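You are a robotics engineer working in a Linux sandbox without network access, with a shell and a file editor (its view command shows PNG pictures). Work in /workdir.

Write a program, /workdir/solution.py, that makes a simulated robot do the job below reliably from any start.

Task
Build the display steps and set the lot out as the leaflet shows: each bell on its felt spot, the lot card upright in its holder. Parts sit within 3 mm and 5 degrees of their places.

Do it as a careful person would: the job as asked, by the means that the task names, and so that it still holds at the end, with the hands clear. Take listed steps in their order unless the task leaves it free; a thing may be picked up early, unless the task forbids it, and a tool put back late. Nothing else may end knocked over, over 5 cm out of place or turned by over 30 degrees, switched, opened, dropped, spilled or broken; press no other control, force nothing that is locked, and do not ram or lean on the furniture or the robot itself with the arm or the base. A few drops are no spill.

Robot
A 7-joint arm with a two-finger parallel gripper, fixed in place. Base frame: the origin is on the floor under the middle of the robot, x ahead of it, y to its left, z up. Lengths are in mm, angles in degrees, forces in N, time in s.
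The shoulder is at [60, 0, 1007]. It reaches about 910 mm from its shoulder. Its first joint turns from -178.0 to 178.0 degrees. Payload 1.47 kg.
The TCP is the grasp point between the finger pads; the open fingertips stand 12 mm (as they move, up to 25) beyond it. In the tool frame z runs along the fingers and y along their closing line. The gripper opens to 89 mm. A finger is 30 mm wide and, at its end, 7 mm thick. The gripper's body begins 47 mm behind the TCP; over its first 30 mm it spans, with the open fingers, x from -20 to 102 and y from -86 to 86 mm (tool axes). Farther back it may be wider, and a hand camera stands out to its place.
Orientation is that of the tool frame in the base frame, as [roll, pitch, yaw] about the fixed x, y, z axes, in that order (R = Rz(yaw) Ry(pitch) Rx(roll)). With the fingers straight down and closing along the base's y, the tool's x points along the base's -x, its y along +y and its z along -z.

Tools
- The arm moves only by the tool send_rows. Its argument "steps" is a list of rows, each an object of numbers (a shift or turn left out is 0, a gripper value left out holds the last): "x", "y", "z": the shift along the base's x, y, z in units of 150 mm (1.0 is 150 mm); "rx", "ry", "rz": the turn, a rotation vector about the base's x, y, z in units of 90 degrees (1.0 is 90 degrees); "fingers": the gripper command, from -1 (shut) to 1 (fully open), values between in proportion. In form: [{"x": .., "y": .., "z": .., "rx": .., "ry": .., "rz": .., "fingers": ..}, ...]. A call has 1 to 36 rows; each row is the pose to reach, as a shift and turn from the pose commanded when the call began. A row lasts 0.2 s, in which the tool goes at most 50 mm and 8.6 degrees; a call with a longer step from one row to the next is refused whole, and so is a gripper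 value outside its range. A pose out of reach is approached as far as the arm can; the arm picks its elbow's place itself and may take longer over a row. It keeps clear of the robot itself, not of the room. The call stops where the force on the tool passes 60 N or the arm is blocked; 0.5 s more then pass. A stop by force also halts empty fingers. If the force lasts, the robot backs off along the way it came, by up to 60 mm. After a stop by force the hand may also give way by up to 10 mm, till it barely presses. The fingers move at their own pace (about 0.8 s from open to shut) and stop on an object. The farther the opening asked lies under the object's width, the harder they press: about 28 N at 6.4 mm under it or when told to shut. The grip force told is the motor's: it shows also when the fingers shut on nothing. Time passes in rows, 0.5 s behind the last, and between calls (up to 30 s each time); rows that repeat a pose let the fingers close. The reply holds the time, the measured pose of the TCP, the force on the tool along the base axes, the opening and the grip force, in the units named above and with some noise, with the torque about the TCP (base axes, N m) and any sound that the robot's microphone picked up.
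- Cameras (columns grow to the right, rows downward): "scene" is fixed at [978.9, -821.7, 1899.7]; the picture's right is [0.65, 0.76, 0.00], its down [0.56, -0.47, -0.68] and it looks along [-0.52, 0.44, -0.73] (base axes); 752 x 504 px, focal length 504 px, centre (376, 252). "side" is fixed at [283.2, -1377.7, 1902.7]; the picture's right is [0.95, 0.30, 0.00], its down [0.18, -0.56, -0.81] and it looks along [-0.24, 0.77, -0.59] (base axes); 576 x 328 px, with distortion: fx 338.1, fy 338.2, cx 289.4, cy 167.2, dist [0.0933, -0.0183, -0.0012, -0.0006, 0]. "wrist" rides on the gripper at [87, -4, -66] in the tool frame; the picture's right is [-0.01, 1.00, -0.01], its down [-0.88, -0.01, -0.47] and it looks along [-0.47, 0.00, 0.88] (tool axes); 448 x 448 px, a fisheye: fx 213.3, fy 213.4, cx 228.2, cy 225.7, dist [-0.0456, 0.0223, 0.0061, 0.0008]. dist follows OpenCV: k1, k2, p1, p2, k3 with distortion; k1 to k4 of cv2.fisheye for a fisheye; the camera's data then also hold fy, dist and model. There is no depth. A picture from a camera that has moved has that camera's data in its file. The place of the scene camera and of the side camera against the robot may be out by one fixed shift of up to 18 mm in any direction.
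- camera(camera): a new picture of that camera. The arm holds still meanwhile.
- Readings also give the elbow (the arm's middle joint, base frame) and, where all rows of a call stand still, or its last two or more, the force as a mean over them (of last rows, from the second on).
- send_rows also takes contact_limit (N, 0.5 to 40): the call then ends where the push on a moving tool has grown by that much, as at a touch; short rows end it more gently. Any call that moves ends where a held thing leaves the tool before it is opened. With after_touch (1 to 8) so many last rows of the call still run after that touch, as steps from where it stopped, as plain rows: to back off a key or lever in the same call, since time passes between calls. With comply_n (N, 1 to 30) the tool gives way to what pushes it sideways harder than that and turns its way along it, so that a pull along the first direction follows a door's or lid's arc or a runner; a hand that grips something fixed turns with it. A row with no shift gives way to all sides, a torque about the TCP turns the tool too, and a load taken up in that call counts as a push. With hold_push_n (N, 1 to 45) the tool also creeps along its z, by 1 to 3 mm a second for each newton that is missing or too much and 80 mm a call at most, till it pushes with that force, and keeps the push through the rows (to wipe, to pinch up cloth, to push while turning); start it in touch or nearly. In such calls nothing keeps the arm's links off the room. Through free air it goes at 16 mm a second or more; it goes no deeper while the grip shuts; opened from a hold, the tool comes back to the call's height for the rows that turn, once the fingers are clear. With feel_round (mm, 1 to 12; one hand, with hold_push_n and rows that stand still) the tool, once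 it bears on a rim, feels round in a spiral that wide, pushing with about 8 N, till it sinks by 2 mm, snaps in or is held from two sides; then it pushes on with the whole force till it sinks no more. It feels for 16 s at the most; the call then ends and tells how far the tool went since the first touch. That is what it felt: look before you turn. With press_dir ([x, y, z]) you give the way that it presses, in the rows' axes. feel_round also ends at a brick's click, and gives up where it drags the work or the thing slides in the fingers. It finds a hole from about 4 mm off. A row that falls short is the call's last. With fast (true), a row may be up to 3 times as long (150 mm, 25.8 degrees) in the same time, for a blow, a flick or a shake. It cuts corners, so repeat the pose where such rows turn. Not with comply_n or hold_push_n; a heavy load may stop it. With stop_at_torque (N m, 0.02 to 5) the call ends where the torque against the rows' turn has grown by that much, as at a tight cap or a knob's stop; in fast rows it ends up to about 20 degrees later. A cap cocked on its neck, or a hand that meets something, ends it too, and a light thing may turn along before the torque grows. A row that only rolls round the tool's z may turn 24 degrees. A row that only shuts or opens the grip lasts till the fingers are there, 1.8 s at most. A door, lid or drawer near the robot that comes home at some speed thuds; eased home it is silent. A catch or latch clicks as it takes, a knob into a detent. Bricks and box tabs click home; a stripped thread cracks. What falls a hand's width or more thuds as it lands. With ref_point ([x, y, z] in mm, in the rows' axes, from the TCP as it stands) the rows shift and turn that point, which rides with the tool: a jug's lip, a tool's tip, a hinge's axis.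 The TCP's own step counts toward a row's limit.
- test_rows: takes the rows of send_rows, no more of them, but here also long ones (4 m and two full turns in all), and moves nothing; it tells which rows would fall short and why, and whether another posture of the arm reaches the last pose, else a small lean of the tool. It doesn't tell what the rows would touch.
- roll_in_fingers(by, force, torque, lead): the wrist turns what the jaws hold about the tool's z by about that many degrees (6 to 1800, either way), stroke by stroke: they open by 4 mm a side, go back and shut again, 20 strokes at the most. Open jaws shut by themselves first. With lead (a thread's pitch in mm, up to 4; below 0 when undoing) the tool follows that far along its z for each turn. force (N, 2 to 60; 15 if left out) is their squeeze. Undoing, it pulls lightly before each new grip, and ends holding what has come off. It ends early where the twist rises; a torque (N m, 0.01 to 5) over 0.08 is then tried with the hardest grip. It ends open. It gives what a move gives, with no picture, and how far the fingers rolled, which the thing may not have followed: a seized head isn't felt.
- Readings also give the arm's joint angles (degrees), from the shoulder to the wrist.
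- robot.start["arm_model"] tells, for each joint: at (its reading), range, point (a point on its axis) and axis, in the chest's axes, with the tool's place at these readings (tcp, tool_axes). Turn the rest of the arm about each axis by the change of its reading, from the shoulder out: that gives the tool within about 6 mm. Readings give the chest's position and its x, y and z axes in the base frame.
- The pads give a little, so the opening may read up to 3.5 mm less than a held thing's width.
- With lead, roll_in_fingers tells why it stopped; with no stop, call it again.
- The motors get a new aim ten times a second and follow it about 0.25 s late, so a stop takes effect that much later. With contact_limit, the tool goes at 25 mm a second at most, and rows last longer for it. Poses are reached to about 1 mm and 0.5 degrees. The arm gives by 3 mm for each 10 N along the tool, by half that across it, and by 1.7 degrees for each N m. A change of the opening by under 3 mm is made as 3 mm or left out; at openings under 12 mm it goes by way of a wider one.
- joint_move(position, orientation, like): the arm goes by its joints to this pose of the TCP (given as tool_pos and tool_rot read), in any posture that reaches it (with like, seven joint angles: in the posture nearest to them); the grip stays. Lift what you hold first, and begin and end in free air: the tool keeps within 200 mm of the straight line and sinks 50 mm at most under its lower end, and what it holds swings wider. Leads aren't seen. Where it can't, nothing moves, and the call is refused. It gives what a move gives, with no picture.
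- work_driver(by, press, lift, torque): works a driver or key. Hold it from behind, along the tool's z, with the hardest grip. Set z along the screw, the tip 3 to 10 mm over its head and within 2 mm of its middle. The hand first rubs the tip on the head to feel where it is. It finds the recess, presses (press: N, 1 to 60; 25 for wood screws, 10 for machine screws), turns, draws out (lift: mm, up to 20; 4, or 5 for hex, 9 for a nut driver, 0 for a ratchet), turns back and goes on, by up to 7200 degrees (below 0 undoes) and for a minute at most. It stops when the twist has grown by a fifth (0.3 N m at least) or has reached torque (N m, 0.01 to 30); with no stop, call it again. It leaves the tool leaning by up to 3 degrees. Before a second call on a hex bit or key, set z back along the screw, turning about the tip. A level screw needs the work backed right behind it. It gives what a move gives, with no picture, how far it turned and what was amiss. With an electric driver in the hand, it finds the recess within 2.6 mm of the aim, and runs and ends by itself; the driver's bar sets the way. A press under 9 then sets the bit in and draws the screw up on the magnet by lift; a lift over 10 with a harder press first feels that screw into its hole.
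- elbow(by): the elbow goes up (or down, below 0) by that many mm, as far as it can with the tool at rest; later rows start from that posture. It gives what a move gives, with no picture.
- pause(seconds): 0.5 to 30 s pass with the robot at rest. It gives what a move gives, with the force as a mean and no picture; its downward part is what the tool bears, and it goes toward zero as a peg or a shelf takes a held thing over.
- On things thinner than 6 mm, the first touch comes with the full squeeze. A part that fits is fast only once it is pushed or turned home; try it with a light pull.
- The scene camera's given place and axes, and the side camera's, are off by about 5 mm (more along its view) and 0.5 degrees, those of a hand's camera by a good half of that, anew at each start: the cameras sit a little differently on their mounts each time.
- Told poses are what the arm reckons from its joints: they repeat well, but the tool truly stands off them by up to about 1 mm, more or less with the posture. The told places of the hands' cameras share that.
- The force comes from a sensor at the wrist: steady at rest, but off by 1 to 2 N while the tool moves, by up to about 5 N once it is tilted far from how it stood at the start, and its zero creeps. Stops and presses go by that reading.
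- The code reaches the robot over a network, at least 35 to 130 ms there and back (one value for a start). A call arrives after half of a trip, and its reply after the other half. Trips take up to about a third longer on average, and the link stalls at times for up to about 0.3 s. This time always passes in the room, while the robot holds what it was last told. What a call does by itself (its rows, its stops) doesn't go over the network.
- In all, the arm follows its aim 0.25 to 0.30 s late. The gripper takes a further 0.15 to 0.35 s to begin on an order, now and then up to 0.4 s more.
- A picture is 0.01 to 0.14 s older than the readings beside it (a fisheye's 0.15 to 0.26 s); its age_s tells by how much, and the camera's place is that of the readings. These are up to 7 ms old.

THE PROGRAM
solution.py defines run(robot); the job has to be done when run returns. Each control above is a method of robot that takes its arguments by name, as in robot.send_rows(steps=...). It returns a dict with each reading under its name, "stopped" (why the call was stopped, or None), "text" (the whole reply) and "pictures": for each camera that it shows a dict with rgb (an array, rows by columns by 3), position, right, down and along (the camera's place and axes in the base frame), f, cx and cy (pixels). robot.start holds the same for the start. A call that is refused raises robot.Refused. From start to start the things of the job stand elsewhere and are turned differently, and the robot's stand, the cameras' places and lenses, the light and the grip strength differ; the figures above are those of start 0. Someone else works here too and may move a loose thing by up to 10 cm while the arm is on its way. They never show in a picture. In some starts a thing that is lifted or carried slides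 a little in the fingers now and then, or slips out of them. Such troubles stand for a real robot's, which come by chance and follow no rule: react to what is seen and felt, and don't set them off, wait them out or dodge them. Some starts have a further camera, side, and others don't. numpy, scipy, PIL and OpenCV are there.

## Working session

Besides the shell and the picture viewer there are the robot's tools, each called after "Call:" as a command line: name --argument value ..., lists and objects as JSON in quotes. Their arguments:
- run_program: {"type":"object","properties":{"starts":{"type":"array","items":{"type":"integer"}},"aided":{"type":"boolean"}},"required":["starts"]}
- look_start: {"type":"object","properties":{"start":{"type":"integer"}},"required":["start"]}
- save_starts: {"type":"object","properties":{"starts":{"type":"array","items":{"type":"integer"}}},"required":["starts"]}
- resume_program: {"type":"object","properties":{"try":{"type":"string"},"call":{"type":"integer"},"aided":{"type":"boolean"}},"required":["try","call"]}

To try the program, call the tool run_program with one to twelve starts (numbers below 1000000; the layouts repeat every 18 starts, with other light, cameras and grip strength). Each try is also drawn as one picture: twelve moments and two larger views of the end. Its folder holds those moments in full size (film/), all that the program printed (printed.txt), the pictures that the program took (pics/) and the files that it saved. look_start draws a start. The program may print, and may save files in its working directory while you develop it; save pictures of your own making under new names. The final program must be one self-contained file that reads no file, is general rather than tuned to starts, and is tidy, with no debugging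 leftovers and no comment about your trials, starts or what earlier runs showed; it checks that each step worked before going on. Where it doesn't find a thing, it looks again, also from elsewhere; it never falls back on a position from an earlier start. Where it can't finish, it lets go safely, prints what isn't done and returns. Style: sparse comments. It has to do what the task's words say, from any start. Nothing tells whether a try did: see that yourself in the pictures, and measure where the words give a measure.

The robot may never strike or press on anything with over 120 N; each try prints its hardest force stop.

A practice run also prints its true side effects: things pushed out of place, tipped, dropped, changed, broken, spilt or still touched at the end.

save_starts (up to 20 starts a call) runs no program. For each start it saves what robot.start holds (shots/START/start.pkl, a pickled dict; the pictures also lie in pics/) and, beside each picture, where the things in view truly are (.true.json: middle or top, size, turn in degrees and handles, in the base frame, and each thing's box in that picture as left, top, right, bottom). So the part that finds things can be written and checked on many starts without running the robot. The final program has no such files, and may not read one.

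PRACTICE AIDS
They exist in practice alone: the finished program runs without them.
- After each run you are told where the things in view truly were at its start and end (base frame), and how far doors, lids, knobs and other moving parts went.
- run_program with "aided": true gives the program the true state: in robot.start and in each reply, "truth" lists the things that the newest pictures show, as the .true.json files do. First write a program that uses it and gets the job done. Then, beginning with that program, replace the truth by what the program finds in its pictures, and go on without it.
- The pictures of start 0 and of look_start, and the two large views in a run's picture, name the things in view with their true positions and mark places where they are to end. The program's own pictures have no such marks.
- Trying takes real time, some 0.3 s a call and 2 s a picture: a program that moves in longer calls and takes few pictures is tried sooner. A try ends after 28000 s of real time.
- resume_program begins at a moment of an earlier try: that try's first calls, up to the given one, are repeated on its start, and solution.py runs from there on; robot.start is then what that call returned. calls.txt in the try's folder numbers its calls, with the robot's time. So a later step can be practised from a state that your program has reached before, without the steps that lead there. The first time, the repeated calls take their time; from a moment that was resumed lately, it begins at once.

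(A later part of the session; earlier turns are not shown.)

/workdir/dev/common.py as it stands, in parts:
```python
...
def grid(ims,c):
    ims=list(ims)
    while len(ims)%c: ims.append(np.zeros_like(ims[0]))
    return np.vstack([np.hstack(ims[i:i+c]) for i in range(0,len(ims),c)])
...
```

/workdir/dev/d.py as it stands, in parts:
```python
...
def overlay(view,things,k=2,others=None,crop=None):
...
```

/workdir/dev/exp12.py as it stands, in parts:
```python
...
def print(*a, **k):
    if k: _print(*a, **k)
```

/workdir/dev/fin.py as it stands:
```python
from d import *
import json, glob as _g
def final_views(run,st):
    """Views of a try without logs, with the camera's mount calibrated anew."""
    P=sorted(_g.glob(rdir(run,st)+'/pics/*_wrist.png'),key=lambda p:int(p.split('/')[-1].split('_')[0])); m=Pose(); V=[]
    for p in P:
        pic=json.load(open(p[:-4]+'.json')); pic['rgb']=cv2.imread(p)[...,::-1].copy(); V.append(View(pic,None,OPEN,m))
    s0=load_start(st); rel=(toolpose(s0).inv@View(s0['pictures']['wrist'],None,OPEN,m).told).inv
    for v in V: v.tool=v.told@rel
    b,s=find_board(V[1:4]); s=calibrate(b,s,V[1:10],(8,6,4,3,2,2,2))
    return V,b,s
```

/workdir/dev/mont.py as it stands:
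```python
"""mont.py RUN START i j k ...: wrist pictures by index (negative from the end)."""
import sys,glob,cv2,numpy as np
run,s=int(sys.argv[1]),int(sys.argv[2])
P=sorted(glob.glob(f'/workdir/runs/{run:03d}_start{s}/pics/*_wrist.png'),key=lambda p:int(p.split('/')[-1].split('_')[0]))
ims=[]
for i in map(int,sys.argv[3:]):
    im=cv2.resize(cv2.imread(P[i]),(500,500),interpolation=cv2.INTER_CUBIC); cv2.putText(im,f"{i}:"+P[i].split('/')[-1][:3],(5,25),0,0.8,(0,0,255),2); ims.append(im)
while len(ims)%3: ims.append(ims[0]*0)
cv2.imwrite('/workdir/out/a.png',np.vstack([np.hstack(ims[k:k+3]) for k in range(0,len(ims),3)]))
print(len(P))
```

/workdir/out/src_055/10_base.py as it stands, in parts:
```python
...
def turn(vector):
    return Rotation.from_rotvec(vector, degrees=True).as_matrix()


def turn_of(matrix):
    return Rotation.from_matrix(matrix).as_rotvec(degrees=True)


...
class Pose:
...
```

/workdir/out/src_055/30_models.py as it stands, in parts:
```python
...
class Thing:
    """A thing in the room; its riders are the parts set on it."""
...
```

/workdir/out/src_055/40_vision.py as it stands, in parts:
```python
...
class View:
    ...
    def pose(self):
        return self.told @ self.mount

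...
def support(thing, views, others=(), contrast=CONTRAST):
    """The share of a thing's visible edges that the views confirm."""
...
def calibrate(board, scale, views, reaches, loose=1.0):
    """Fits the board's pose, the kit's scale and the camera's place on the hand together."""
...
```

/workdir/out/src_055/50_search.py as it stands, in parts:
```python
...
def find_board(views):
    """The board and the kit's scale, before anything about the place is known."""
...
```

Call:
run_program --starts '[126,127,128,129,130,131,132,133,134,135]'

```text
start 126: the program ran to its end; ended at 868 s after 643 calls; force stops 0; side effects: none; picture: runs/055_start126/film.png
truly, at the start (base frame, mm): display board middle [505.0, 211.0, 752.0], turned -148.0 degrees; stepped cheek middle [794.0, 42.0, 803.0], turned -150.0 degrees; stepped cheek middle [835.0, 65.0, 803.0], turned -150.0 degrees; slotted brace middle [315.0, 554.0, 769.0], turned 130.0 degrees; display tread middle [160.0, 430.0, 757.0], turned 130.0 degrees; display tread middle [210.0, 480.0, 757.0], turned 129.0 degrees; display tread middle [270.0, 523.0, 757.0], turned 130.0 degrees; brass knob bell middle [654.0, -15.0, 767.0], turned 107.0 degrees; nickel knob bell middle [623.0, 27.0, 767.0], turned 78.0 degrees; copper knob bell middle [683.0, -66.0, 767.0], turned -21.0 degrees; blue enamel bell middle [726.0, -37.0, 776.0], turned 97.0 degrees; red enamel bell middle [755.0, 38.0, 776.0], turned -73.0 degrees; green enamel bell middle [672.0, 33.0, 776.0], turned -34.0 degrees; tall nickel bell middle [700.0, -128.0, 786.0], turned 88.0 degrees; tall copper bell middle [783.0, -91.0, 786.0], turned 37.0 degrees; tall brass bell middle [705.0, 87.0, 786.0], turned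 81.0 degrees
truly, at the end (base frame, mm): display board middle [505.0, 211.0, 752.0], turned -148.0 degrees; stepped cheek middle [586.0, 236.0, 801.0], turned -148.0 degrees; stepped cheek middle [447.0, 150.0, 801.0], turned -148.0 degrees; slotted brace middle [553.0, 133.0, 824.0], turned 32.0 degrees; display tread middle [488.0, 240.0, 787.0], turned 32.0 degrees; display tread middle [516.0, 193.0, 820.0], turned 32.0 degrees; display tread middle [545.0, 147.0, 853.0], turned 32.0 degrees; brass knob bell middle [531.0, 267.0, 812.0], turned -101.0 degrees; nickel knob bell middle [488.0, 238.0, 812.0], turned -160.0 degrees; copper knob bell middle [445.0, 213.0, 812.0], turned 101.0 degrees; blue enamel bell middle [559.0, 219.0, 855.0], turned -141.0 degrees; red enamel bell middle [517.0, 193.0, 855.0], turned 49.0 degrees; green enamel bell middle [474.0, 167.0, 855.0], turned 88.0 degrees; tall nickel bell middle [588.0, 173.0, 898.0], turned 120.0 degrees; tall copper bell middle [545.0, 147.0, 898.0], turned 54.0 degrees; tall brass bell middle [502.0, 120.0, 898.0], turned 83.0 degrees
The steps are built and the lot is set out.

start 127: the program ran to its end; ended at 870 s after 651 calls; force stops 0; side effects: none; picture: runs/055_start127/film.png
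truly, at the start (base frame, mm): display board middle [581.0, 91.0, 758.0], turned -68.0 degrees; stepped cheek middle [784.0, -128.0, 808.0], turned -156.0 degrees; stepped cheek middle [825.0, -109.0, 808.0], turned -156.0 degrees; slotted brace middle [465.0, 473.0, 775.0], turned 136.0 degrees; display tread middle [336.0, 340.0, 763.0], turned 137.0 degrees; display tread middle [376.0, 387.0, 763.0], turned 136.0 degrees; display tread middle [425.0, 438.0, 763.0], turned 133.0 degrees; brass knob bell middle [711.0, -200.0, 772.0], turned 66.0 degrees; nickel knob bell middle [605.0, -97.0, 772.0], turned 69.0 degrees; copper knob bell middle [668.0, -227.0, 772.0], turned -33.0 degrees; blue enamel bell middle [731.0, -141.0, 781.0], turned 35.0 degrees; red enamel bell middle [626.0, -149.0, 781.0], turned 137.0 degrees; green enamel bell middle [667.0, -126.0, 781.0], turned -34.0 degrees; tall nickel bell middle [705.0, -43.0, 791.0], turned -51.0 degrees; tall copper bell middle [698.0, -263.0, 791.0], turned 54.0 degrees; tall brass bell middle [785.0, -245.0, 791.0], turned -123.0 degrees
truly, at the end (base frame, mm): display board middle [580.0, 91.0, 758.0], turned -68.0 degrees; stepped cheek middle [569.0, 173.0, 806.0], turned -68.0 degrees; stepped cheek middle [630.0, 25.0, 806.0], turned -68.0 degrees; slotted brace middle [662.0, 125.0, 828.0], turned -68.0 degrees; display tread middle [551.0, 80.0, 792.0], turned -67.0 degrees; display tread middle [600.0, 99.0, 824.0], turned -68.0 degrees; display tread middle [649.0, 119.0, 857.0], turned -68.0 degrees; brass knob bell middle [531.0, 125.0, 817.0], turned 104.0 degrees; nickel knob bell middle [550.0, 79.0, 817.0], turned -59.0 degrees; copper knob bell middle [569.0, 34.0, 817.0],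 turned -175.0 degrees; blue enamel bell middle [581.0, 145.0, 858.0], turned -77.0 degrees; red enamel bell middle [600.0, 100.0, 858.0], turned -20.0 degrees; green enamel bell middle [618.0, 54.0, 858.0], turned -176.0 degrees; tall nickel bell middle [631.0, 166.0, 901.0], turned 16.0 degrees; tall copper bell middle [649.0, 119.0, 901.0], turned 32.0 degrees; tall brass bell middle [668.0, 73.0, 901.0], turned -161.0 degrees
The steps are built and the lot is set out.

start 128: the program ran to its end; ended at 950 s after 671 calls; force stops 0; side effects: none; picture: runs/055_start128/film.png
truly, at the start (base frame, mm): display board middle [529.0, 221.0, 761.0], turned 170.0 degrees; stepped cheek middle [764.0, -40.0, 811.0], turned -148.0 degrees; stepped cheek middle [803.0, -16.0, 811.0], turned -148.0 degrees; slotted brace middle [380.0, 529.0, 778.0], turned 138.0 degrees; display tread middle [246.0, 387.0, 766.0], turned 138.0 degrees; display tread middle [293.0, 440.0, 766.0], turned 139.0 degrees; display tread middle [340.0, 492.0, 766.0], turned 138.0 degrees; brass knob bell middle [765.0, -124.0, 775.0], turned 47.0 degrees; nickel knob bell middle [591.0, -69.0, 775.0], turned -140.0 degrees; copper knob bell middle [676.0, -208.0, 775.0], turned 74.0 degrees; blue enamel bell middle [663.0, -51.0, 784.0], turned 74.0 degrees; red enamel bell middle [670.0, 8.0, 784.0], turned 75.0 degrees; green enamel bell middle [652.0, -160.0, 784.0], turned -101.0 degrees; tall nickel bell middle [752.0, -175.0, 795.0], turned 48.0 degrees; tall copper bell middle [700.0, -148.0, 795.0], turned 31.0 degrees; tall brass bell middle [716.0, -35.0, 795.0], turned -139.0 degrees
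truly, at the end (base frame, mm): display board middle [529.0, 221.0, 761.0], turned 170.0 degrees; stepped cheek middle [605.0, 186.0, 809.0], turned 170.0 degrees; stepped cheek middle [446.0, 215.0, 809.0], turned 170.0 degrees; slotted brace middle [513.0, 133.0, 831.0], turned -10.0 degrees; display tread middle [535.0, 253.0, 795.0], turned -10.0 degrees; display tread middle [526.0, 200.0, 827.0], turned -10.0 degrees; display tread middle [517.0, 148.0, 860.0], turned -10.0 degrees; brass knob bell middle [584.0, 245.0, 820.0], turned 125.0 degrees; nickel knob bell middle [535.0, 253.0, 820.0], turned -45.0 degrees; copper knob bell middle [486.0, 262.0, 820.0], turned 169.0 degrees; blue enamel bell middle [574.0, 191.0, 862.0], turned 154.0 degrees; red enamel bell middle [525.0, 201.0, 862.0], turned 155.0 degrees; green enamel bell middle [476.0, 209.0, 862.0], turned -6.0 degrees; tall nickel bell middle [564.0, 139.0, 904.0], turned 82.0 degrees; tall copper bell middle [516.0, 148.0, 904.0], turned 66.0 degrees; tall brass bell middle [467.0, 156.0, 904.0], turned -120.0 degrees
Setting the brass knob: the fingers missed the brass knob.
The steps are built and the lot is set out.

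start 129: the program ran to its end; ended at 873 s after 641 calls; force stops 0; side effects: none; picture: runs/055_start129/film.png
truly, at the start (base frame, mm): display board middle [456.0, 367.0, 753.0], turned -97.0 degrees; stepped cheek middle [723.0, 209.0, 801.0], turned -133.0 degrees; stepped cheek middle [754.0, 241.0, 801.0], turned -133.0 degrees; slotted brace middle [245.0, 627.0, 769.0], turned 137.0 degrees; display tread middle [113.0, 491.0, 758.0], turned 137.0 degrees; display tread middle [160.0, 541.0, 758.0], turned 137.0 degrees; display tread middle [208.0, 583.0, 758.0], turned 137.0 degrees; brass knob bell middle [694.0, 35.0, 767.0], turned -34.0 degrees; nickel knob bell middle [563.0, 141.0, 767.0], turned 7.0 degrees; copper knob bell middle [651.0, 75.0, 767.0], turned -160.0 degrees; blue enamel bell middle [679.0, 116.0, 775.0], turned 90.0 degrees; red enamel bell middle [610.0, 108.0, 775.0], turned -38.0 degrees; green enamel bell middle [758.0, 92.0, 775.0], turned -131.0 degrees; tall nickel bell middle [614.0, 169.0, 785.0], turned -115.0 degrees; tall copper bell middle [670.0, 175.0, 785.0], turned -174.0 degrees; tall brass bell middle [633.0, 226.0, 785.0], turned 36.0 degrees
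truly, at the end (base frame, mm): display board middle [456.0, 367.0, 753.0], turned -97.0 degrees; stepped cheek middle [486.0, 442.0, 799.0], turned -97.0 degrees; stepped cheek middle [466.0, 287.0, 799.0], turned -97.0 degrees; slotted brace middle [542.0, 356.0, 821.0], turned 83.0 degrees; display tread middle [425.0, 372.0, 786.0], turned 83.0 degrees; display tread middle [476.0, 364.0, 817.0], turned 83.0 degrees; display tread middle [527.0, 357.0, 849.0], turned 83.0 degrees; brass knob bell middle [431.0, 419.0, 810.0], turned 138.0 degrees; nickel knob bell middle [425.0, 370.0, 810.0], turned 165.0 degrees; copper knob bell middle [418.0, 323.0, 810.0], turned 12.0 degrees; blue enamel bell middle [482.0, 412.0, 850.0], turned -112.0 degrees; red enamel bell middle [476.0, 365.0, 850.0], turned 120.0 degrees; green enamel bell middle [470.0, 316.0, 850.0], turned 27.0 degrees; tall nickel bell middle [533.0, 405.0, 892.0], turned -93.0 degrees; tall copper bell middle [527.0, 358.0, 892.0], turned -137.0 degrees; tall brass bell middle [521.0, 310.0, 892.0], turned 73.0 degrees
The steps are built and the lot is set out.

start 130: the program ran to its end; ended at 867 s after 653 calls; force stops 0; side effects: none; picture: runs/055_start130/film.png
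truly, at the start (base frame, mm): display board middle [486.0, 148.0, 751.0], turned 59.0 degrees; stepped cheek middle [684.0, -59.0, 801.0], turned -135.0 degrees; stepped cheek middle [716.0, -27.0, 801.0], turned -135.0 degrees; slotted brace middle [418.0, 472.0, 768.0], turned 122.0 degrees; display tread middle [251.0, 373.0, 756.0], turned 122.0 degrees; display tread middle [310.0, 410.0, 756.0], turned 122.0 degrees; display tread middle [374.0, 456.0, 756.0], turned 119.0 degrees; brass knob bell middle [517.0, -122.0, 765.0], turned 22.0 degrees; nickel knob bell middle [586.0, -110.0, 765.0], turned 70.0 degrees; copper knob bell middle [621.0, -230.0, 765.0], turned -62.0 degrees; blue enamel bell middle [662.0, -162.0, 775.0], turned 172.0 degrees; red enamel bell middle [569.0, -34.0, 775.0], turned 156.0 degrees; green enamel bell middle [559.0, -145.0, 775.0], turned 43.0 degrees; tall nickel bell middle [728.0, -164.0, 785.0], turned 131.0 degrees; tall copper bell middle [669.0, -111.0, 785.0], turned -166.0 degrees; tall brass bell middle [601.0, -175.0, 785.0], turned -60.0 degrees
truly, at the end (base frame, mm): display board middle [487.0, 148.0, 751.0], turned 59.0 degrees; stepped cheek middle [428.0, 90.0, 799.0], turned 59.0 degrees; stepped cheek middle [510.0, 227.0, 799.0], turned 59.0 degrees; slotted brace middle [410.0, 194.0, 821.0], turned 59.0 degrees; display tread middle [515.0, 131.0, 785.0], turned 59.0 degrees; display tread middle [469.0, 159.0, 817.0], turned 59.0 degrees; display tread middle [423.0, 186.0, 850.0], turned 59.0 degrees; brass knob bell middle [489.0, 90.0, 810.0], turned 5.0 degrees; nickel knob bell middle [513.0, 132.0, 810.0], turned 53.0 degrees; copper knob bell middle [539.0, 174.0, 810.0], turned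 -78.0 degrees; blue enamel bell middle [443.0, 117.0, 852.0], turned 156.0 degrees; red enamel bell middle [469.0, 160.0, 852.0], turned 125.0 degrees; green enamel bell middle [494.0, 202.0, 852.0], turned -48.0 degrees; tall nickel bell middle [398.0, 144.0, 894.0], turned 175.0 degrees; tall copper bell middle [423.0, 186.0, 894.0], turned -122.0 degrees; tall brass bell middle [448.0, 228.0, 894.0], turned -16.0 degrees
The steps are built and the lot is set out.

start 131: the program ran to its end; ended at 919 s after 670 calls; force stops 0; side effects: none; picture: runs/055_start131/film.png
truly, at the start (base frame, mm): display board middle [477.0, 245.0, 747.0], turned 123.0 degrees; stepped cheek middle [701.0, 19.0, 799.0], turned -132.0 degrees; stepped cheek middle [733.0, 55.0, 799.0], turned -132.0 degrees; slotted brace middle [300.0, 594.0, 764.0], turned 137.0 degrees; display tread middle [159.0, 450.0, 752.0], turned -39.0 degrees; display tread middle [209.0, 503.0, 752.0], turned 137.0 degrees; display tread middle [259.0, 557.0, 752.0], turned 137.0 degrees; brass knob bell middle [715.0, -50.0, 762.0], turned 114.0 degrees; nickel knob bell middle [674.0, -78.0, 762.0], turned -128.0 degrees; copper knob bell middle [605.0, 40.0, 762.0], turned 30.0 degrees; blue enamel bell middle [589.0, -7.0, 771.0], turned -153.0 degrees; red enamel bell middle [521.0, -50.0, 771.0], turned 103.0 degrees; green enamel bell middle [756.0, -79.0, 771.0], turned 25.0 degrees; tall nickel bell middle [646.0, -157.0, 781.0], turned -77.0 degrees; tall copper bell middle [566.0, -70.0, 781.0], turned 124.0 degrees; tall brass bell middle [656.0, 0.0, 781.0], turned -153.0 degrees
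truly, at the end (base frame, mm): display board middle [477.0, 245.0, 747.0], turned 123.0 degrees; stepped cheek middle [504.0, 164.0, 797.0], turned 123.0 degrees; stepped cheek middle [414.0, 303.0, 797.0], turned 123.0 degrees; slotted brace middle [399.0, 195.0, 819.0], turned -57.0 degrees; display tread middle [505.0, 264.0, 782.0], turned 123.0 degrees; display tread middle [458.0, 234.0, 815.0], turned -57.0 degrees; display tread middle [412.0, 203.0, 849.0], turned -57.0 degrees; brass knob bell middle [532.0, 221.0, 808.0], turned 132.0 degrees; nickel knob bell middle [505.0, 263.0, 808.0], turned -95.0 degrees; copper knob bell middle [478.0, 308.0, 808.0], turned 63.0 degrees; blue enamel bell middle [487.0, 190.0, 851.0], turned -114.0 degrees; red enamel bell middle [459.0, 234.0, 851.0], turned 136.0 degrees; green enamel bell middle [430.0, 277.0, 851.0], turned 62.0 degrees; tall nickel bell middle [439.0, 160.0, 895.0], turned -44.0 degrees; tall copper bell middle [412.0, 204.0, 895.0], turned 112.0 degrees; tall brass bell middle [384.0, 246.0, 895.0], turned -60.0 degrees
Setting the blue enamel: the part slipped out of the fingers.
The steps are built and the lot is set out.

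start 132: the program ran to its end; ended at 941 s after 662 calls; force stops 0; side effects: none; picture: runs/055_start132/film.png
truly, at the start (base frame, mm): display board middle [373.0, 304.0, 745.0], turned 11.0 degrees; stepped cheek middle [672.0, 220.0, 794.0], turned -121.0 degrees; stepped cheek middle [695.0, 259.0, 794.0], turned -121.0 degrees; slotted brace middle [179.0, 654.0, 761.0], turned 147.0 degrees; display tread middle [70.0, 497.0, 750.0], turned 142.0 degrees; display tread middle [108.0, 555.0, 750.0], turned 147.0 degrees; display tread middle [141.0, 608.0, 750.0], turned 147.0 degrees; brass knob bell middle [517.0, 126.0, 759.0], turned -140.0 degrees; nickel knob bell middle [660.0, 39.0, 759.0], turned 3.0 degrees; copper knob bell middle [681.0, 95.0, 759.0], turned -119.0 degrees; blue enamel bell middle [560.0, 104.0, 768.0], turned 63.0 degrees; red enamel bell middle [587.0, 171.0, 768.0], turned -92.0 degrees; green enamel bell middle [729.0, 148.0, 768.0], turned -94.0 degrees; tall nickel bell middle [614.0, 68.0, 778.0], turned 68.0 degrees; tall copper bell middle [637.0, 186.0, 778.0], turned -153.0 degrees; tall brass bell middle [558.0, 236.0, 778.0], turned -128.0 degrees
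truly, at the end (base frame, mm): display board middle [373.0, 304.0, 745.0], turned 11.0 degrees; stepped cheek middle [292.0, 310.0, 792.0], turned 11.0 degrees; stepped cheek middle [446.0, 339.0, 792.0], turned 11.0 degrees; slotted brace middle [356.0, 391.0, 814.0], turned 11.0 degrees; display tread middle [378.0, 273.0, 778.0], turned 11.0 degrees; display tread middle [370.0, 324.0, 810.0], turned 11.0 degrees; display tread middle [360.0, 376.0, 842.0], turned 11.0 degrees; brass knob bell middle [331.0, 264.0, 803.0], turned 126.0 degrees; nickel knob bell middle [379.0, 273.0, 803.0], turned -76.0 degrees; copper knob bell middle [427.0, 282.0, 803.0], turned 147.0 degrees; blue enamel bell middle [321.0, 315.0, 844.0], turned -35.0 degrees; red enamel bell middle [368.0, 325.0, 844.0], turned 174.0 degrees; green enamel bell middle [416.0, 334.0, 844.0], turned 172.0 degrees; tall nickel bell middle [311.0, 367.0, 885.0], turned 124.0 degrees; tall copper bell middle [359.0, 375.0, 885.0], turned -127.0 degrees; tall brass bell middle [407.0, 385.0, 885.0], turned -118.0 degrees
Setting the blue enamel: the blue enamel is not where it was.
The steps are built and the lot is set out.

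start 133: the program ran to its end; ended at 888 s after 670 calls; force stops 0; side effects: none; picture: runs/055_start133/film.png
truly, at the start (base frame, mm): display board middle [477.0, 209.0, 761.0], turned 29.0 degrees; stepped cheek middle [749.0, -4.0, 809.0], turned -140.0 degrees; stepped cheek middle [783.0, 24.0, 809.0], turned -140.0 degrees; slotted brace middle [385.0, 548.0, 777.0], turned 136.0 degrees; display tread middle [263.0, 388.0, 766.0], turned 141.0 degrees; display tread middle [298.0, 448.0, 766.0], turned 138.0 degrees; display tread middle [344.0, 498.0, 766.0], turned 138.0 degrees; brass knob bell middle [567.0, -14.0, 775.0], turned -68.0 degrees; nickel knob bell middle [613.0, -82.0, 775.0], turned 4.0 degrees; copper knob bell middle [652.0, -32.0, 775.0], turned -67.0 degrees; blue enamel bell middle [690.0, -179.0, 783.0], turned -72.0 degrees; red enamel bell middle [639.0, -121.0, 783.0], turned -18.0 degrees; green enamel bell middle [728.0, -155.0, 783.0], turned 61.0 degrees; tall nickel bell middle [630.0, 32.0, 793.0], turned -10.0 degrees; tall copper bell middle [749.0, -104.0, 793.0], turned -139.0 degrees; tall brass bell middle [699.0, -100.0, 793.0], turned -127.0 degrees
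truly, at the end (base frame, mm): display board middle [460.0, 130.0, 761.0], turned 30.0 degrees; stepped cheek middle [383.0, 108.0, 807.0], turned 30.0 degrees; stepped cheek middle [517.0, 186.0, 807.0], turned 30.0 degrees; slotted brace middle [416.0, 204.0, 829.0], turned 30.0 degrees; display tread middle [476.0, 103.0, 794.0], turned 30.0 degrees; display tread middle [449.0, 148.0, 825.0], turned 30.0 degrees; display tread middle [423.0, 192.0, 856.0], turned 30.0 degrees; brass knob bell middle [434.0, 79.0, 818.0], turned -128.0 degrees; nickel knob bell middle [476.0, 104.0, 818.0], turned -40.0 degrees; copper knob bell middle [516.0, 127.0, 818.0], turned -126.0 degrees; blue enamel bell middle [408.0, 123.0, 858.0], turned -147.0 degrees; red enamel bell middle [450.0, 148.0, 858.0], turned -47.0 degrees; green enamel bell middle [490.0, 172.0, 858.0], turned 17.0 degrees; tall nickel bell middle [382.0, 168.0, 899.0], turned 20.0 degrees; tall copper bell middle [424.0, 193.0, 899.0], turned -94.0 degrees; tall brass bell middle [465.0, 216.0, 899.0], turned -81.0 degrees
The steps are built and the lot is set out.

start 134: the program ran to its end; ended at 871 s after 656 calls; force stops 0; side effects: none; picture: runs/055_start134/film.png
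truly, at the start (base frame, mm): display board middle [516.0, 159.0, 751.0], turned 36.0 degrees; stepped cheek middle [774.0, -37.0, 803.0], turned -127.0 degrees; stepped cheek middle [803.0, 1.0, 803.0], turned 53.0 degrees; slotted brace middle [447.0, 517.0, 768.0], turned 133.0 degrees; display tread middle [296.0, 381.0, 756.0], turned 133.0 degrees; display tread middle [349.0, 432.0, 756.0], turned 136.0 degrees; display tread middle [415.0, 471.0, 756.0], turned 138.0 degrees; brass knob bell middle [654.0, -79.0, 766.0], turned -17.0 degrees; nickel knob bell middle [694.0, -175.0, 766.0], turned -154.0 degrees; copper knob bell middle [754.0, -169.0, 766.0], turned -77.0 degrees; blue enamel bell middle [621.0, -116.0, 775.0], turned -19.0 degrees; red enamel bell middle [802.0, -178.0, 775.0], turned -11.0 degrees; green enamel bell middle [657.0, -144.0, 775.0], turned -53.0 degrees; tall nickel bell middle [669.0, -12.0, 786.0], turned -137.0 degrees; tall copper bell middle [752.0, -225.0, 786.0], turned 55.0 degrees; tall brass bell middle [753.0, -89.0, 786.0], turned -65.0 degrees
truly, at the end (base frame, mm): display board middle [516.0, 159.0, 751.0], turned 36.0 degrees; stepped cheek middle [435.0, 128.0, 801.0], turned 36.0 degrees; stepped cheek middle [571.0, 226.0, 801.0], turned 36.0 degrees; slotted brace middle [461.0, 235.0, 824.0], turned 36.0 degrees; display tread middle [536.0, 132.0, 786.0], turned 36.0 degrees; display tread middle [504.0, 176.0, 820.0], turned 36.0 degrees; display tread middle [471.0, 222.0, 854.0], turned 36.0 degrees; brass knob bell middle [494.0, 102.0, 813.0], turned -57.0 degrees; nickel knob bell middle [535.0, 133.0, 813.0], turned 167.0 degrees; copper knob bell middle [577.0, 163.0, 813.0], turned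 -116.0 degrees; blue enamel bell middle [461.0, 148.0, 856.0], turned -43.0 degrees; red enamel bell middle [503.0, 176.0, 856.0], turned 130.0 degrees; green enamel bell middle [545.0, 208.0, 856.0], turned -92.0 degrees; tall nickel bell middle [428.0, 192.0, 900.0], turned -115.0 degrees; tall copper bell middle [471.0, 222.0, 900.0], turned 106.0 degrees; tall brass bell middle [512.0, 252.0, 900.0], turned -28.0 degrees
The steps are built and the lot is set out.

start 135: the program ran to its end; ended at 161 s after 116 calls; force stops 0; side effects: none; picture: runs/055_start135/film.png
truly, at the start (base frame, mm): display board middle [528.0, 132.0, 748.0], turned 46.0 degrees; stepped cheek middle [784.0, -62.0, 796.0], turned -145.0 degrees; stepped cheek middle [821.0, -37.0, 796.0], turned -145.0 degrees; slotted brace middle [374.0, 516.0, 764.0], turned 148.0 degrees; display tread middle [263.0, 355.0, 753.0], turned 148.0 degrees; display tread middle [306.0, 416.0, 753.0], turned 148.0 degrees; display tread middle [351.0, 473.0, 753.0], turned 143.0 degrees; brass knob bell middle [777.0, -188.0, 762.0], turned -63.0 degrees; nickel knob bell middle [663.0, -73.0, 762.0], turned -8.0 degrees; copper knob bell middle [615.0, -60.0, 762.0], turned -147.0 degrees; blue enamel bell middle [690.0, -32.0, 770.0], turned -109.0 degrees; red enamel bell middle [674.0, -176.0, 770.0], turned 70.0 degrees; green enamel bell middle [641.0, -112.0, 770.0], turned 134.0 degrees; tall nickel bell middle [728.0, -146.0, 780.0], turned 87.0 degrees; tall copper bell middle [732.0, -76.0, 780.0], turned -139.0 degrees; tall brass bell middle [714.0, -227.0, 780.0], turned -9.0 degrees
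truly, at the end (base frame, mm): display board middle [528.0, 132.0, 748.0], turned 46.0 degrees; stepped cheek middle [784.0, -62.0, 796.0], turned -145.0 degrees; stepped cheek middle [821.0, -37.0, 796.0], turned -145.0 degrees; slotted brace middle [374.0, 516.0, 764.0], turned 148.0 degrees; display tread middle [263.0, 355.0, 753.0], turned 148.0 degrees; display tread middle [306.0, 416.0, 753.0], turned 148.0 degrees; display tread middle [351.0, 473.0, 753.0], turned 143.0 degrees; brass knob bell middle [777.0, -188.0, 762.0], turned -63.0 degrees; nickel knob bell middle [663.0, -73.0, 762.0], turned -8.0 degrees; copper knob bell middle [615.0, -60.0, 762.0], turned -147.0 degrees; blue enamel bell middle [690.0, -32.0, 770.0], turned -109.0 degrees; red enamel bell middle [674.0, -176.0, 770.0], turned 70.0 degrees; green enamel bell middle [641.0, -112.0, 770.0], turned 134.0 degrees; tall nickel bell middle [728.0, -146.0, 780.0], turned 87.0 degrees; tall copper bell middle [732.0, -76.0, 780.0], turned -139.0 degrees; tall brass bell middle [714.0, -227.0, 780.0], turned -9.0 degrees
Stopped because the board was not found. Not done: all of it.
```

```bash
cd /workdir; python3 dev/mont.py 55 135 1 2 3 4 5 6 7 8 9
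```

```text
37
```

View /workdir/out/a.png

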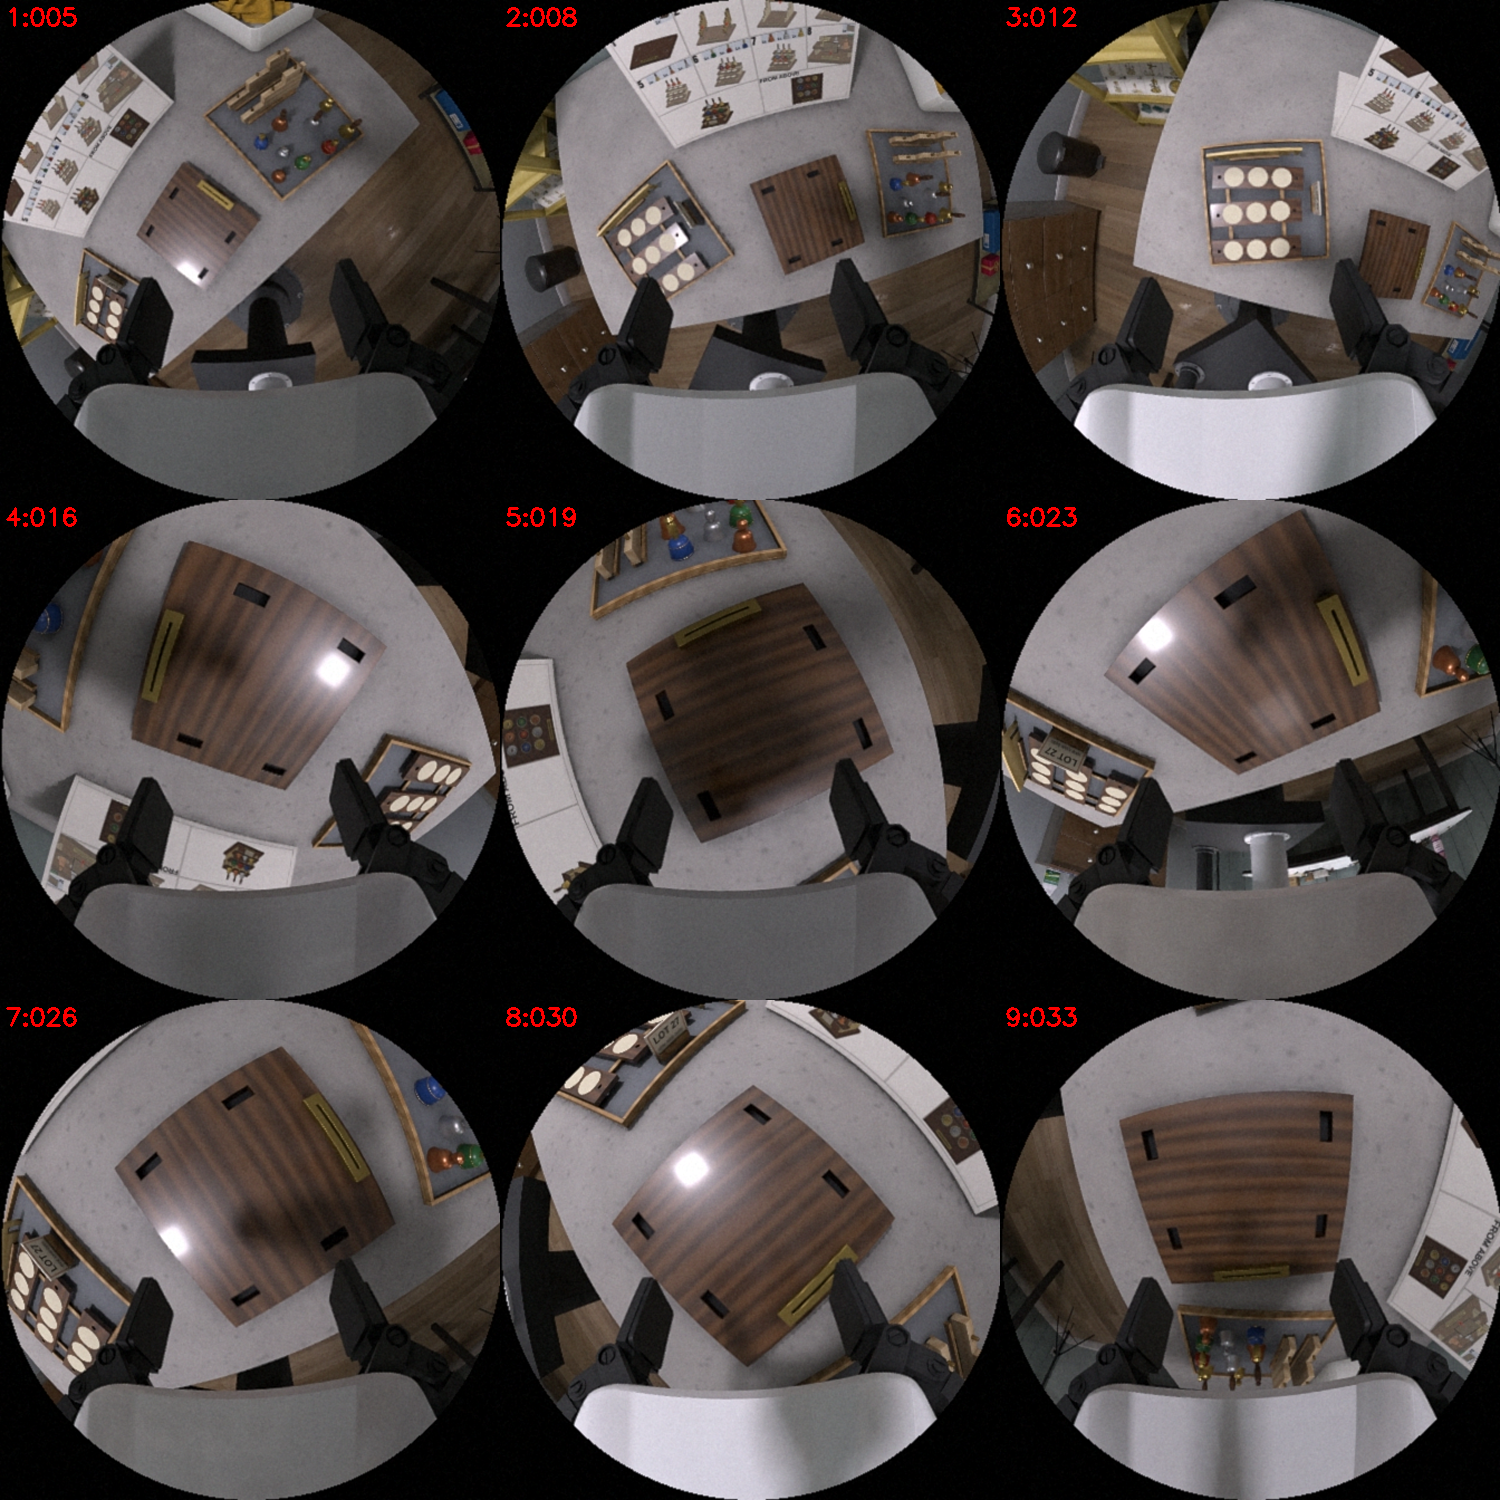

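Call:
save_starts --starts '[126,127,128,129,130,131,132,133,134,135]'

```text
shots/126: start.pkl, pics/000_scene.true.json, pics/000_wrist.true.json, pics/000_side.true.json
shots/127: start.pkl, pics/000_scene.true.json, pics/000_wrist.true.json, pics/000_side.true.json
shots/128: start.pkl, pics/000_scene.true.json, pics/000_wrist.true.json, pics/000_side.true.json
shots/129: start.pkl, pics/000_scene.true.json, pics/000_wrist.true.json, pics/000_side.true.json
shots/130: start.pkl, pics/000_scene.true.json, pics/000_wrist.true.json, pics/000_side.true.json
shots/131: start.pkl, pics/000_scene.true.json, pics/000_wrist.true.json, pics/000_side.true.json
shots/132: start.pkl, pics/000_scene.true.json, pics/000_wrist.true.json, pics/000_side.true.json
shots/133: start.pkl, pics/000_scene.true.json, pics/000_wrist.true.json, pics/000_side.true.json
shots/134: start.pkl, pics/000_scene.true.json, pics/000_wrist.true.json, pics/000_side.true.json
shots/135: start.pkl, pics/000_scene.true.json, pics/000_wrist.true.json, pics/000_side.true.json
```

```bash
cd /workdir/dev; cat > c51.py <<'E'
from fin import *
V,b,s=final_views(55,135)
m=V[0].mount
print(b.pose.p,b.pose.yaw,s,m.p,turn_of(m.R),[round(support(b,[v]),2) for v in V[1:10]])
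print([round(support(b,[v]),2) for v in V[10:]])
ims=[overlay(v,[b],2,crop=(660,660)) for v in V[4:10]]
cv2.imwrite('/workdir/out/a.png',grid(ims,3)[...,::-1])
E
python3 c51.py | sed 's/np.float64//g'
```

```text
[527.66 137.16 749.62] 46.265768693277714 0.9237727332745772 [-0.86  1.05  1.48] [-0.46  0.84 -0.78] [(0.85), (0.86), (0.78), (0.26), (0.47), (0.86), (0.88), (0.41), (0.17)]
[(0.79), (0.87), (0.9), (0.25), (0.48), (0.86), (0.89), (0.41), (0.17), (0.85), (0.86), (0.5), (0.21), (0.5), (0.84), (0.88), (0.44), (0.18), (0.77), (0.84), (0.0), (0.21), (0.51), (0.84), (0.89), (0.39), (0.15)]
```

View /workdir/out/a.png

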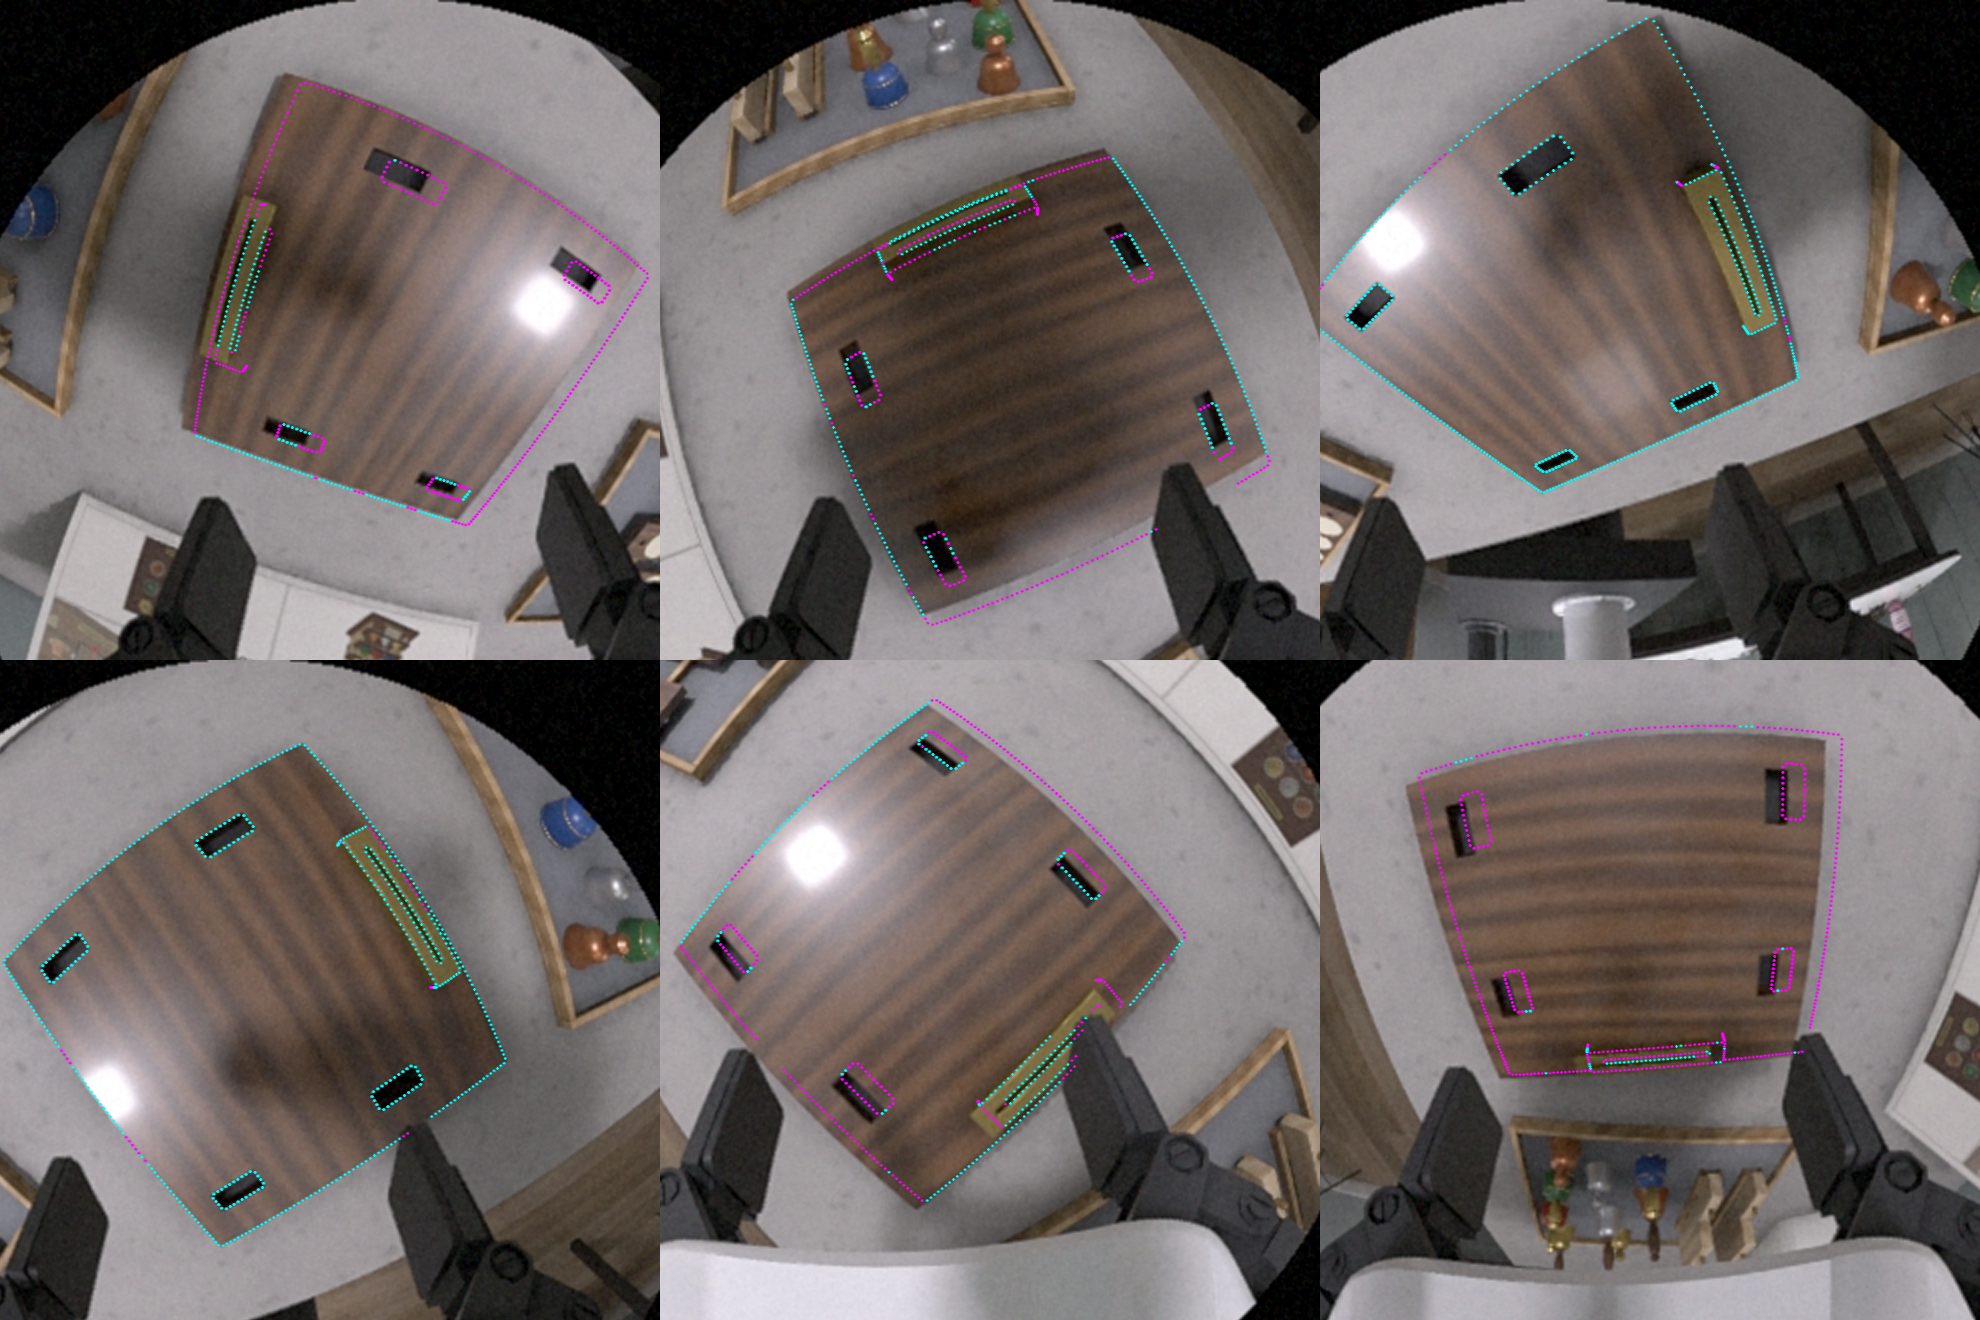

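```bash
cd /workdir/dev; cat > c52.py <<'E'
from fin import *
from multiprocessing import Pool
import sys
S=dict(old=(8,6,4,3,2,2,2),mid=(16,12,8,6,4,3,2,2,2),wide=(24,20,16,12,8,6,4,3,2,2,2))
def one(a):
    run,st=a
    V,b,s=final_views(run,st); V=V[1:10]; m=V[0].mount
    s=calibrate(b,s,V,S['wide']); true=Pose(m.p,m.R); told=[v.pose for v in V]; bp=b.pose.p.copy()
    out='%d %s %s %.2f |'%(st,m.p.round(1),turn_of(m.R).round(2),min(support(b,[v]) for v in V[3:]))
    rng=np.random.default_rng(st)
    for k in (5,8,11):
        d=rng.normal(size=2); d/=np.linalg.norm(d)
        e=Pose(np.r_[d*k,rng.normal()*k],turn(rng.normal(size=3)*k/12))
        for v,t in zip(V,told): v.told=t@e
        m.p,m.R=np.zeros(3),np.eye(3); b0,s0=find_board(V[:3]); out+=' %d:(%.2f)'%(k,b0.support)
        for n,r in S.items():
            m.p,m.R=np.zeros(3),np.eye(3); c=Thing('board',b0.shape,b0.pose); calibrate(c,s0,V,r)
            out+=' %.1f'%np.linalg.norm(c.pose.p-bp)
    return out
for o in Pool(2).imap(one,[(55,k) for k in range(126,136) if k!=133]+[(49,k) for k in (116,118,119,120,121,122,123)]): print(o)
E
python3 c52.py
```

```text
126 [ 0.1 -1.1  3.4] [-0.06  0.05 -0.16] 0.89 | 5:(0.71) 0.0 0.0 0.0 8:(0.62) 0.0 0.0 0.0 11:(0.72) 0.0 0.0 0.0
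127 [ 0.9 -0.8  0.1] [-0.08  0.    0.13] 0.84 | 5:(0.56) 0.0 0.0 0.0 8:(0.61) 7.8 0.0 0.0 11:(0.54) 22.4 18.7 0.0
128 [ 0.5  1.1 -0.5] [-0.18  0.4  -0.13] 0.83 | 5:(0.65) 7.2 0.0 0.0 8:(0.66) 8.4 3.6 0.0 11:(0.62) 10.0 0.0 0.0
129 [ 1.6  4.6 -2.2] [-0.29 -0.22 -0.11] 0.86 | 5:(0.73) 0.0 0.0 0.0 8:(0.60) 7.7 0.0 0.0 11:(0.53) 42.8 0.0 0.0
130 [ 3.5  0.2 -0.5] [-0.14  0.24  0.04] 0.85 | 5:(0.76) 0.0 0.0 0.0 8:(0.79) 0.0 0.0 0.0 11:(0.68) 0.0 0.0 0.0
131 [-2.7  1.  -0.6] [-0.19 -0.11 -0.  ] 0.85 | 5:(0.68) 0.0 0.0 0.0 8:(0.68) 0.0 0.0 0.0 11:(0.74) 35.5 16.7 0.0
132 [-1.9 -0.8 -6.4] [-0.11  0.05 -0.22] 0.85 | 5:(0.61) 4.6 0.0 0.0 8:(0.77) 8.3 0.0 0.0 11:(0.82) 22.2 0.0 0.0
134 [0.9 0.4 1.4] [0.19 0.23 0.33] 0.82 | 5:(0.66) 0.0 0.0 0.0 8:(0.75) 11.4 0.0 0.0 11:(0.61) 14.0 8.3 0.0
135 [4.3 1.9 1.5] [-0.4   0.75 -0.18] 0.86 | 5:(0.48) 339.8 334.5 324.9 8:(0.70) 9.9 0.0 0.0 11:(0.53) 22.9 19.0 5.5
116 [ 3.4  1.3 -0.4] [-0.02 -0.11  0.29] 0.84 | 5:(0.53) 3.6 0.0 0.0 8:(0.48) 8.6 0.0 0.0 11:(0.49) 334.1 335.8 346.8
118 [ 0.3  0.3 12. ] [-0.16  0.    0.28] 0.87 | 5:(0.80) 0.1 0.0 0.0 8:(0.53) 12.7 0.0 0.0 11:(0.71) 24.0 16.6 0.0
119 [0.3 2.1 2.9] [-0.17  0.44 -0.05] 0.85 | 5:(0.83) 0.0 0.0 0.0 8:(0.65) 7.0 0.0 0.0 11:(0.74) 9.2 0.0 0.0
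120 [-0.   2.7  0.8] [-0.25 -0.05 -0.23] 0.86 | 5:(0.67) 0.0 0.0 0.0 8:(0.61) 0.0 0.0 0.0 11:(0.68) 14.0 8.0 0.0
121 [-1.   1.4 -7.8] [-0.17  0.21  0.25] 0.86 | 5:(0.73) 0.0 0.0 0.0 8:(0.83) 14.4 0.0 0.0 11:(0.48) 22.2 22.0 3.4
122 [-0.5 -0.7 -4.5] [ 0.14  0.15 -0.03] 0.86 | 5:(0.65) 6.4 0.0 0.0 8:(0.72) 5.5 0.0 0.0 11:(0.50) 318.8 318.8 310.1
123 [ 0.8  2.2 -1.5] [-0.29 -0.06  0.11] 0.78 | 5:(0.74) 0.0 0.0 0.0 8:(0.77) 5.8 0.0 0.0 11:(0.54) 41.4 20.7 0.0
```

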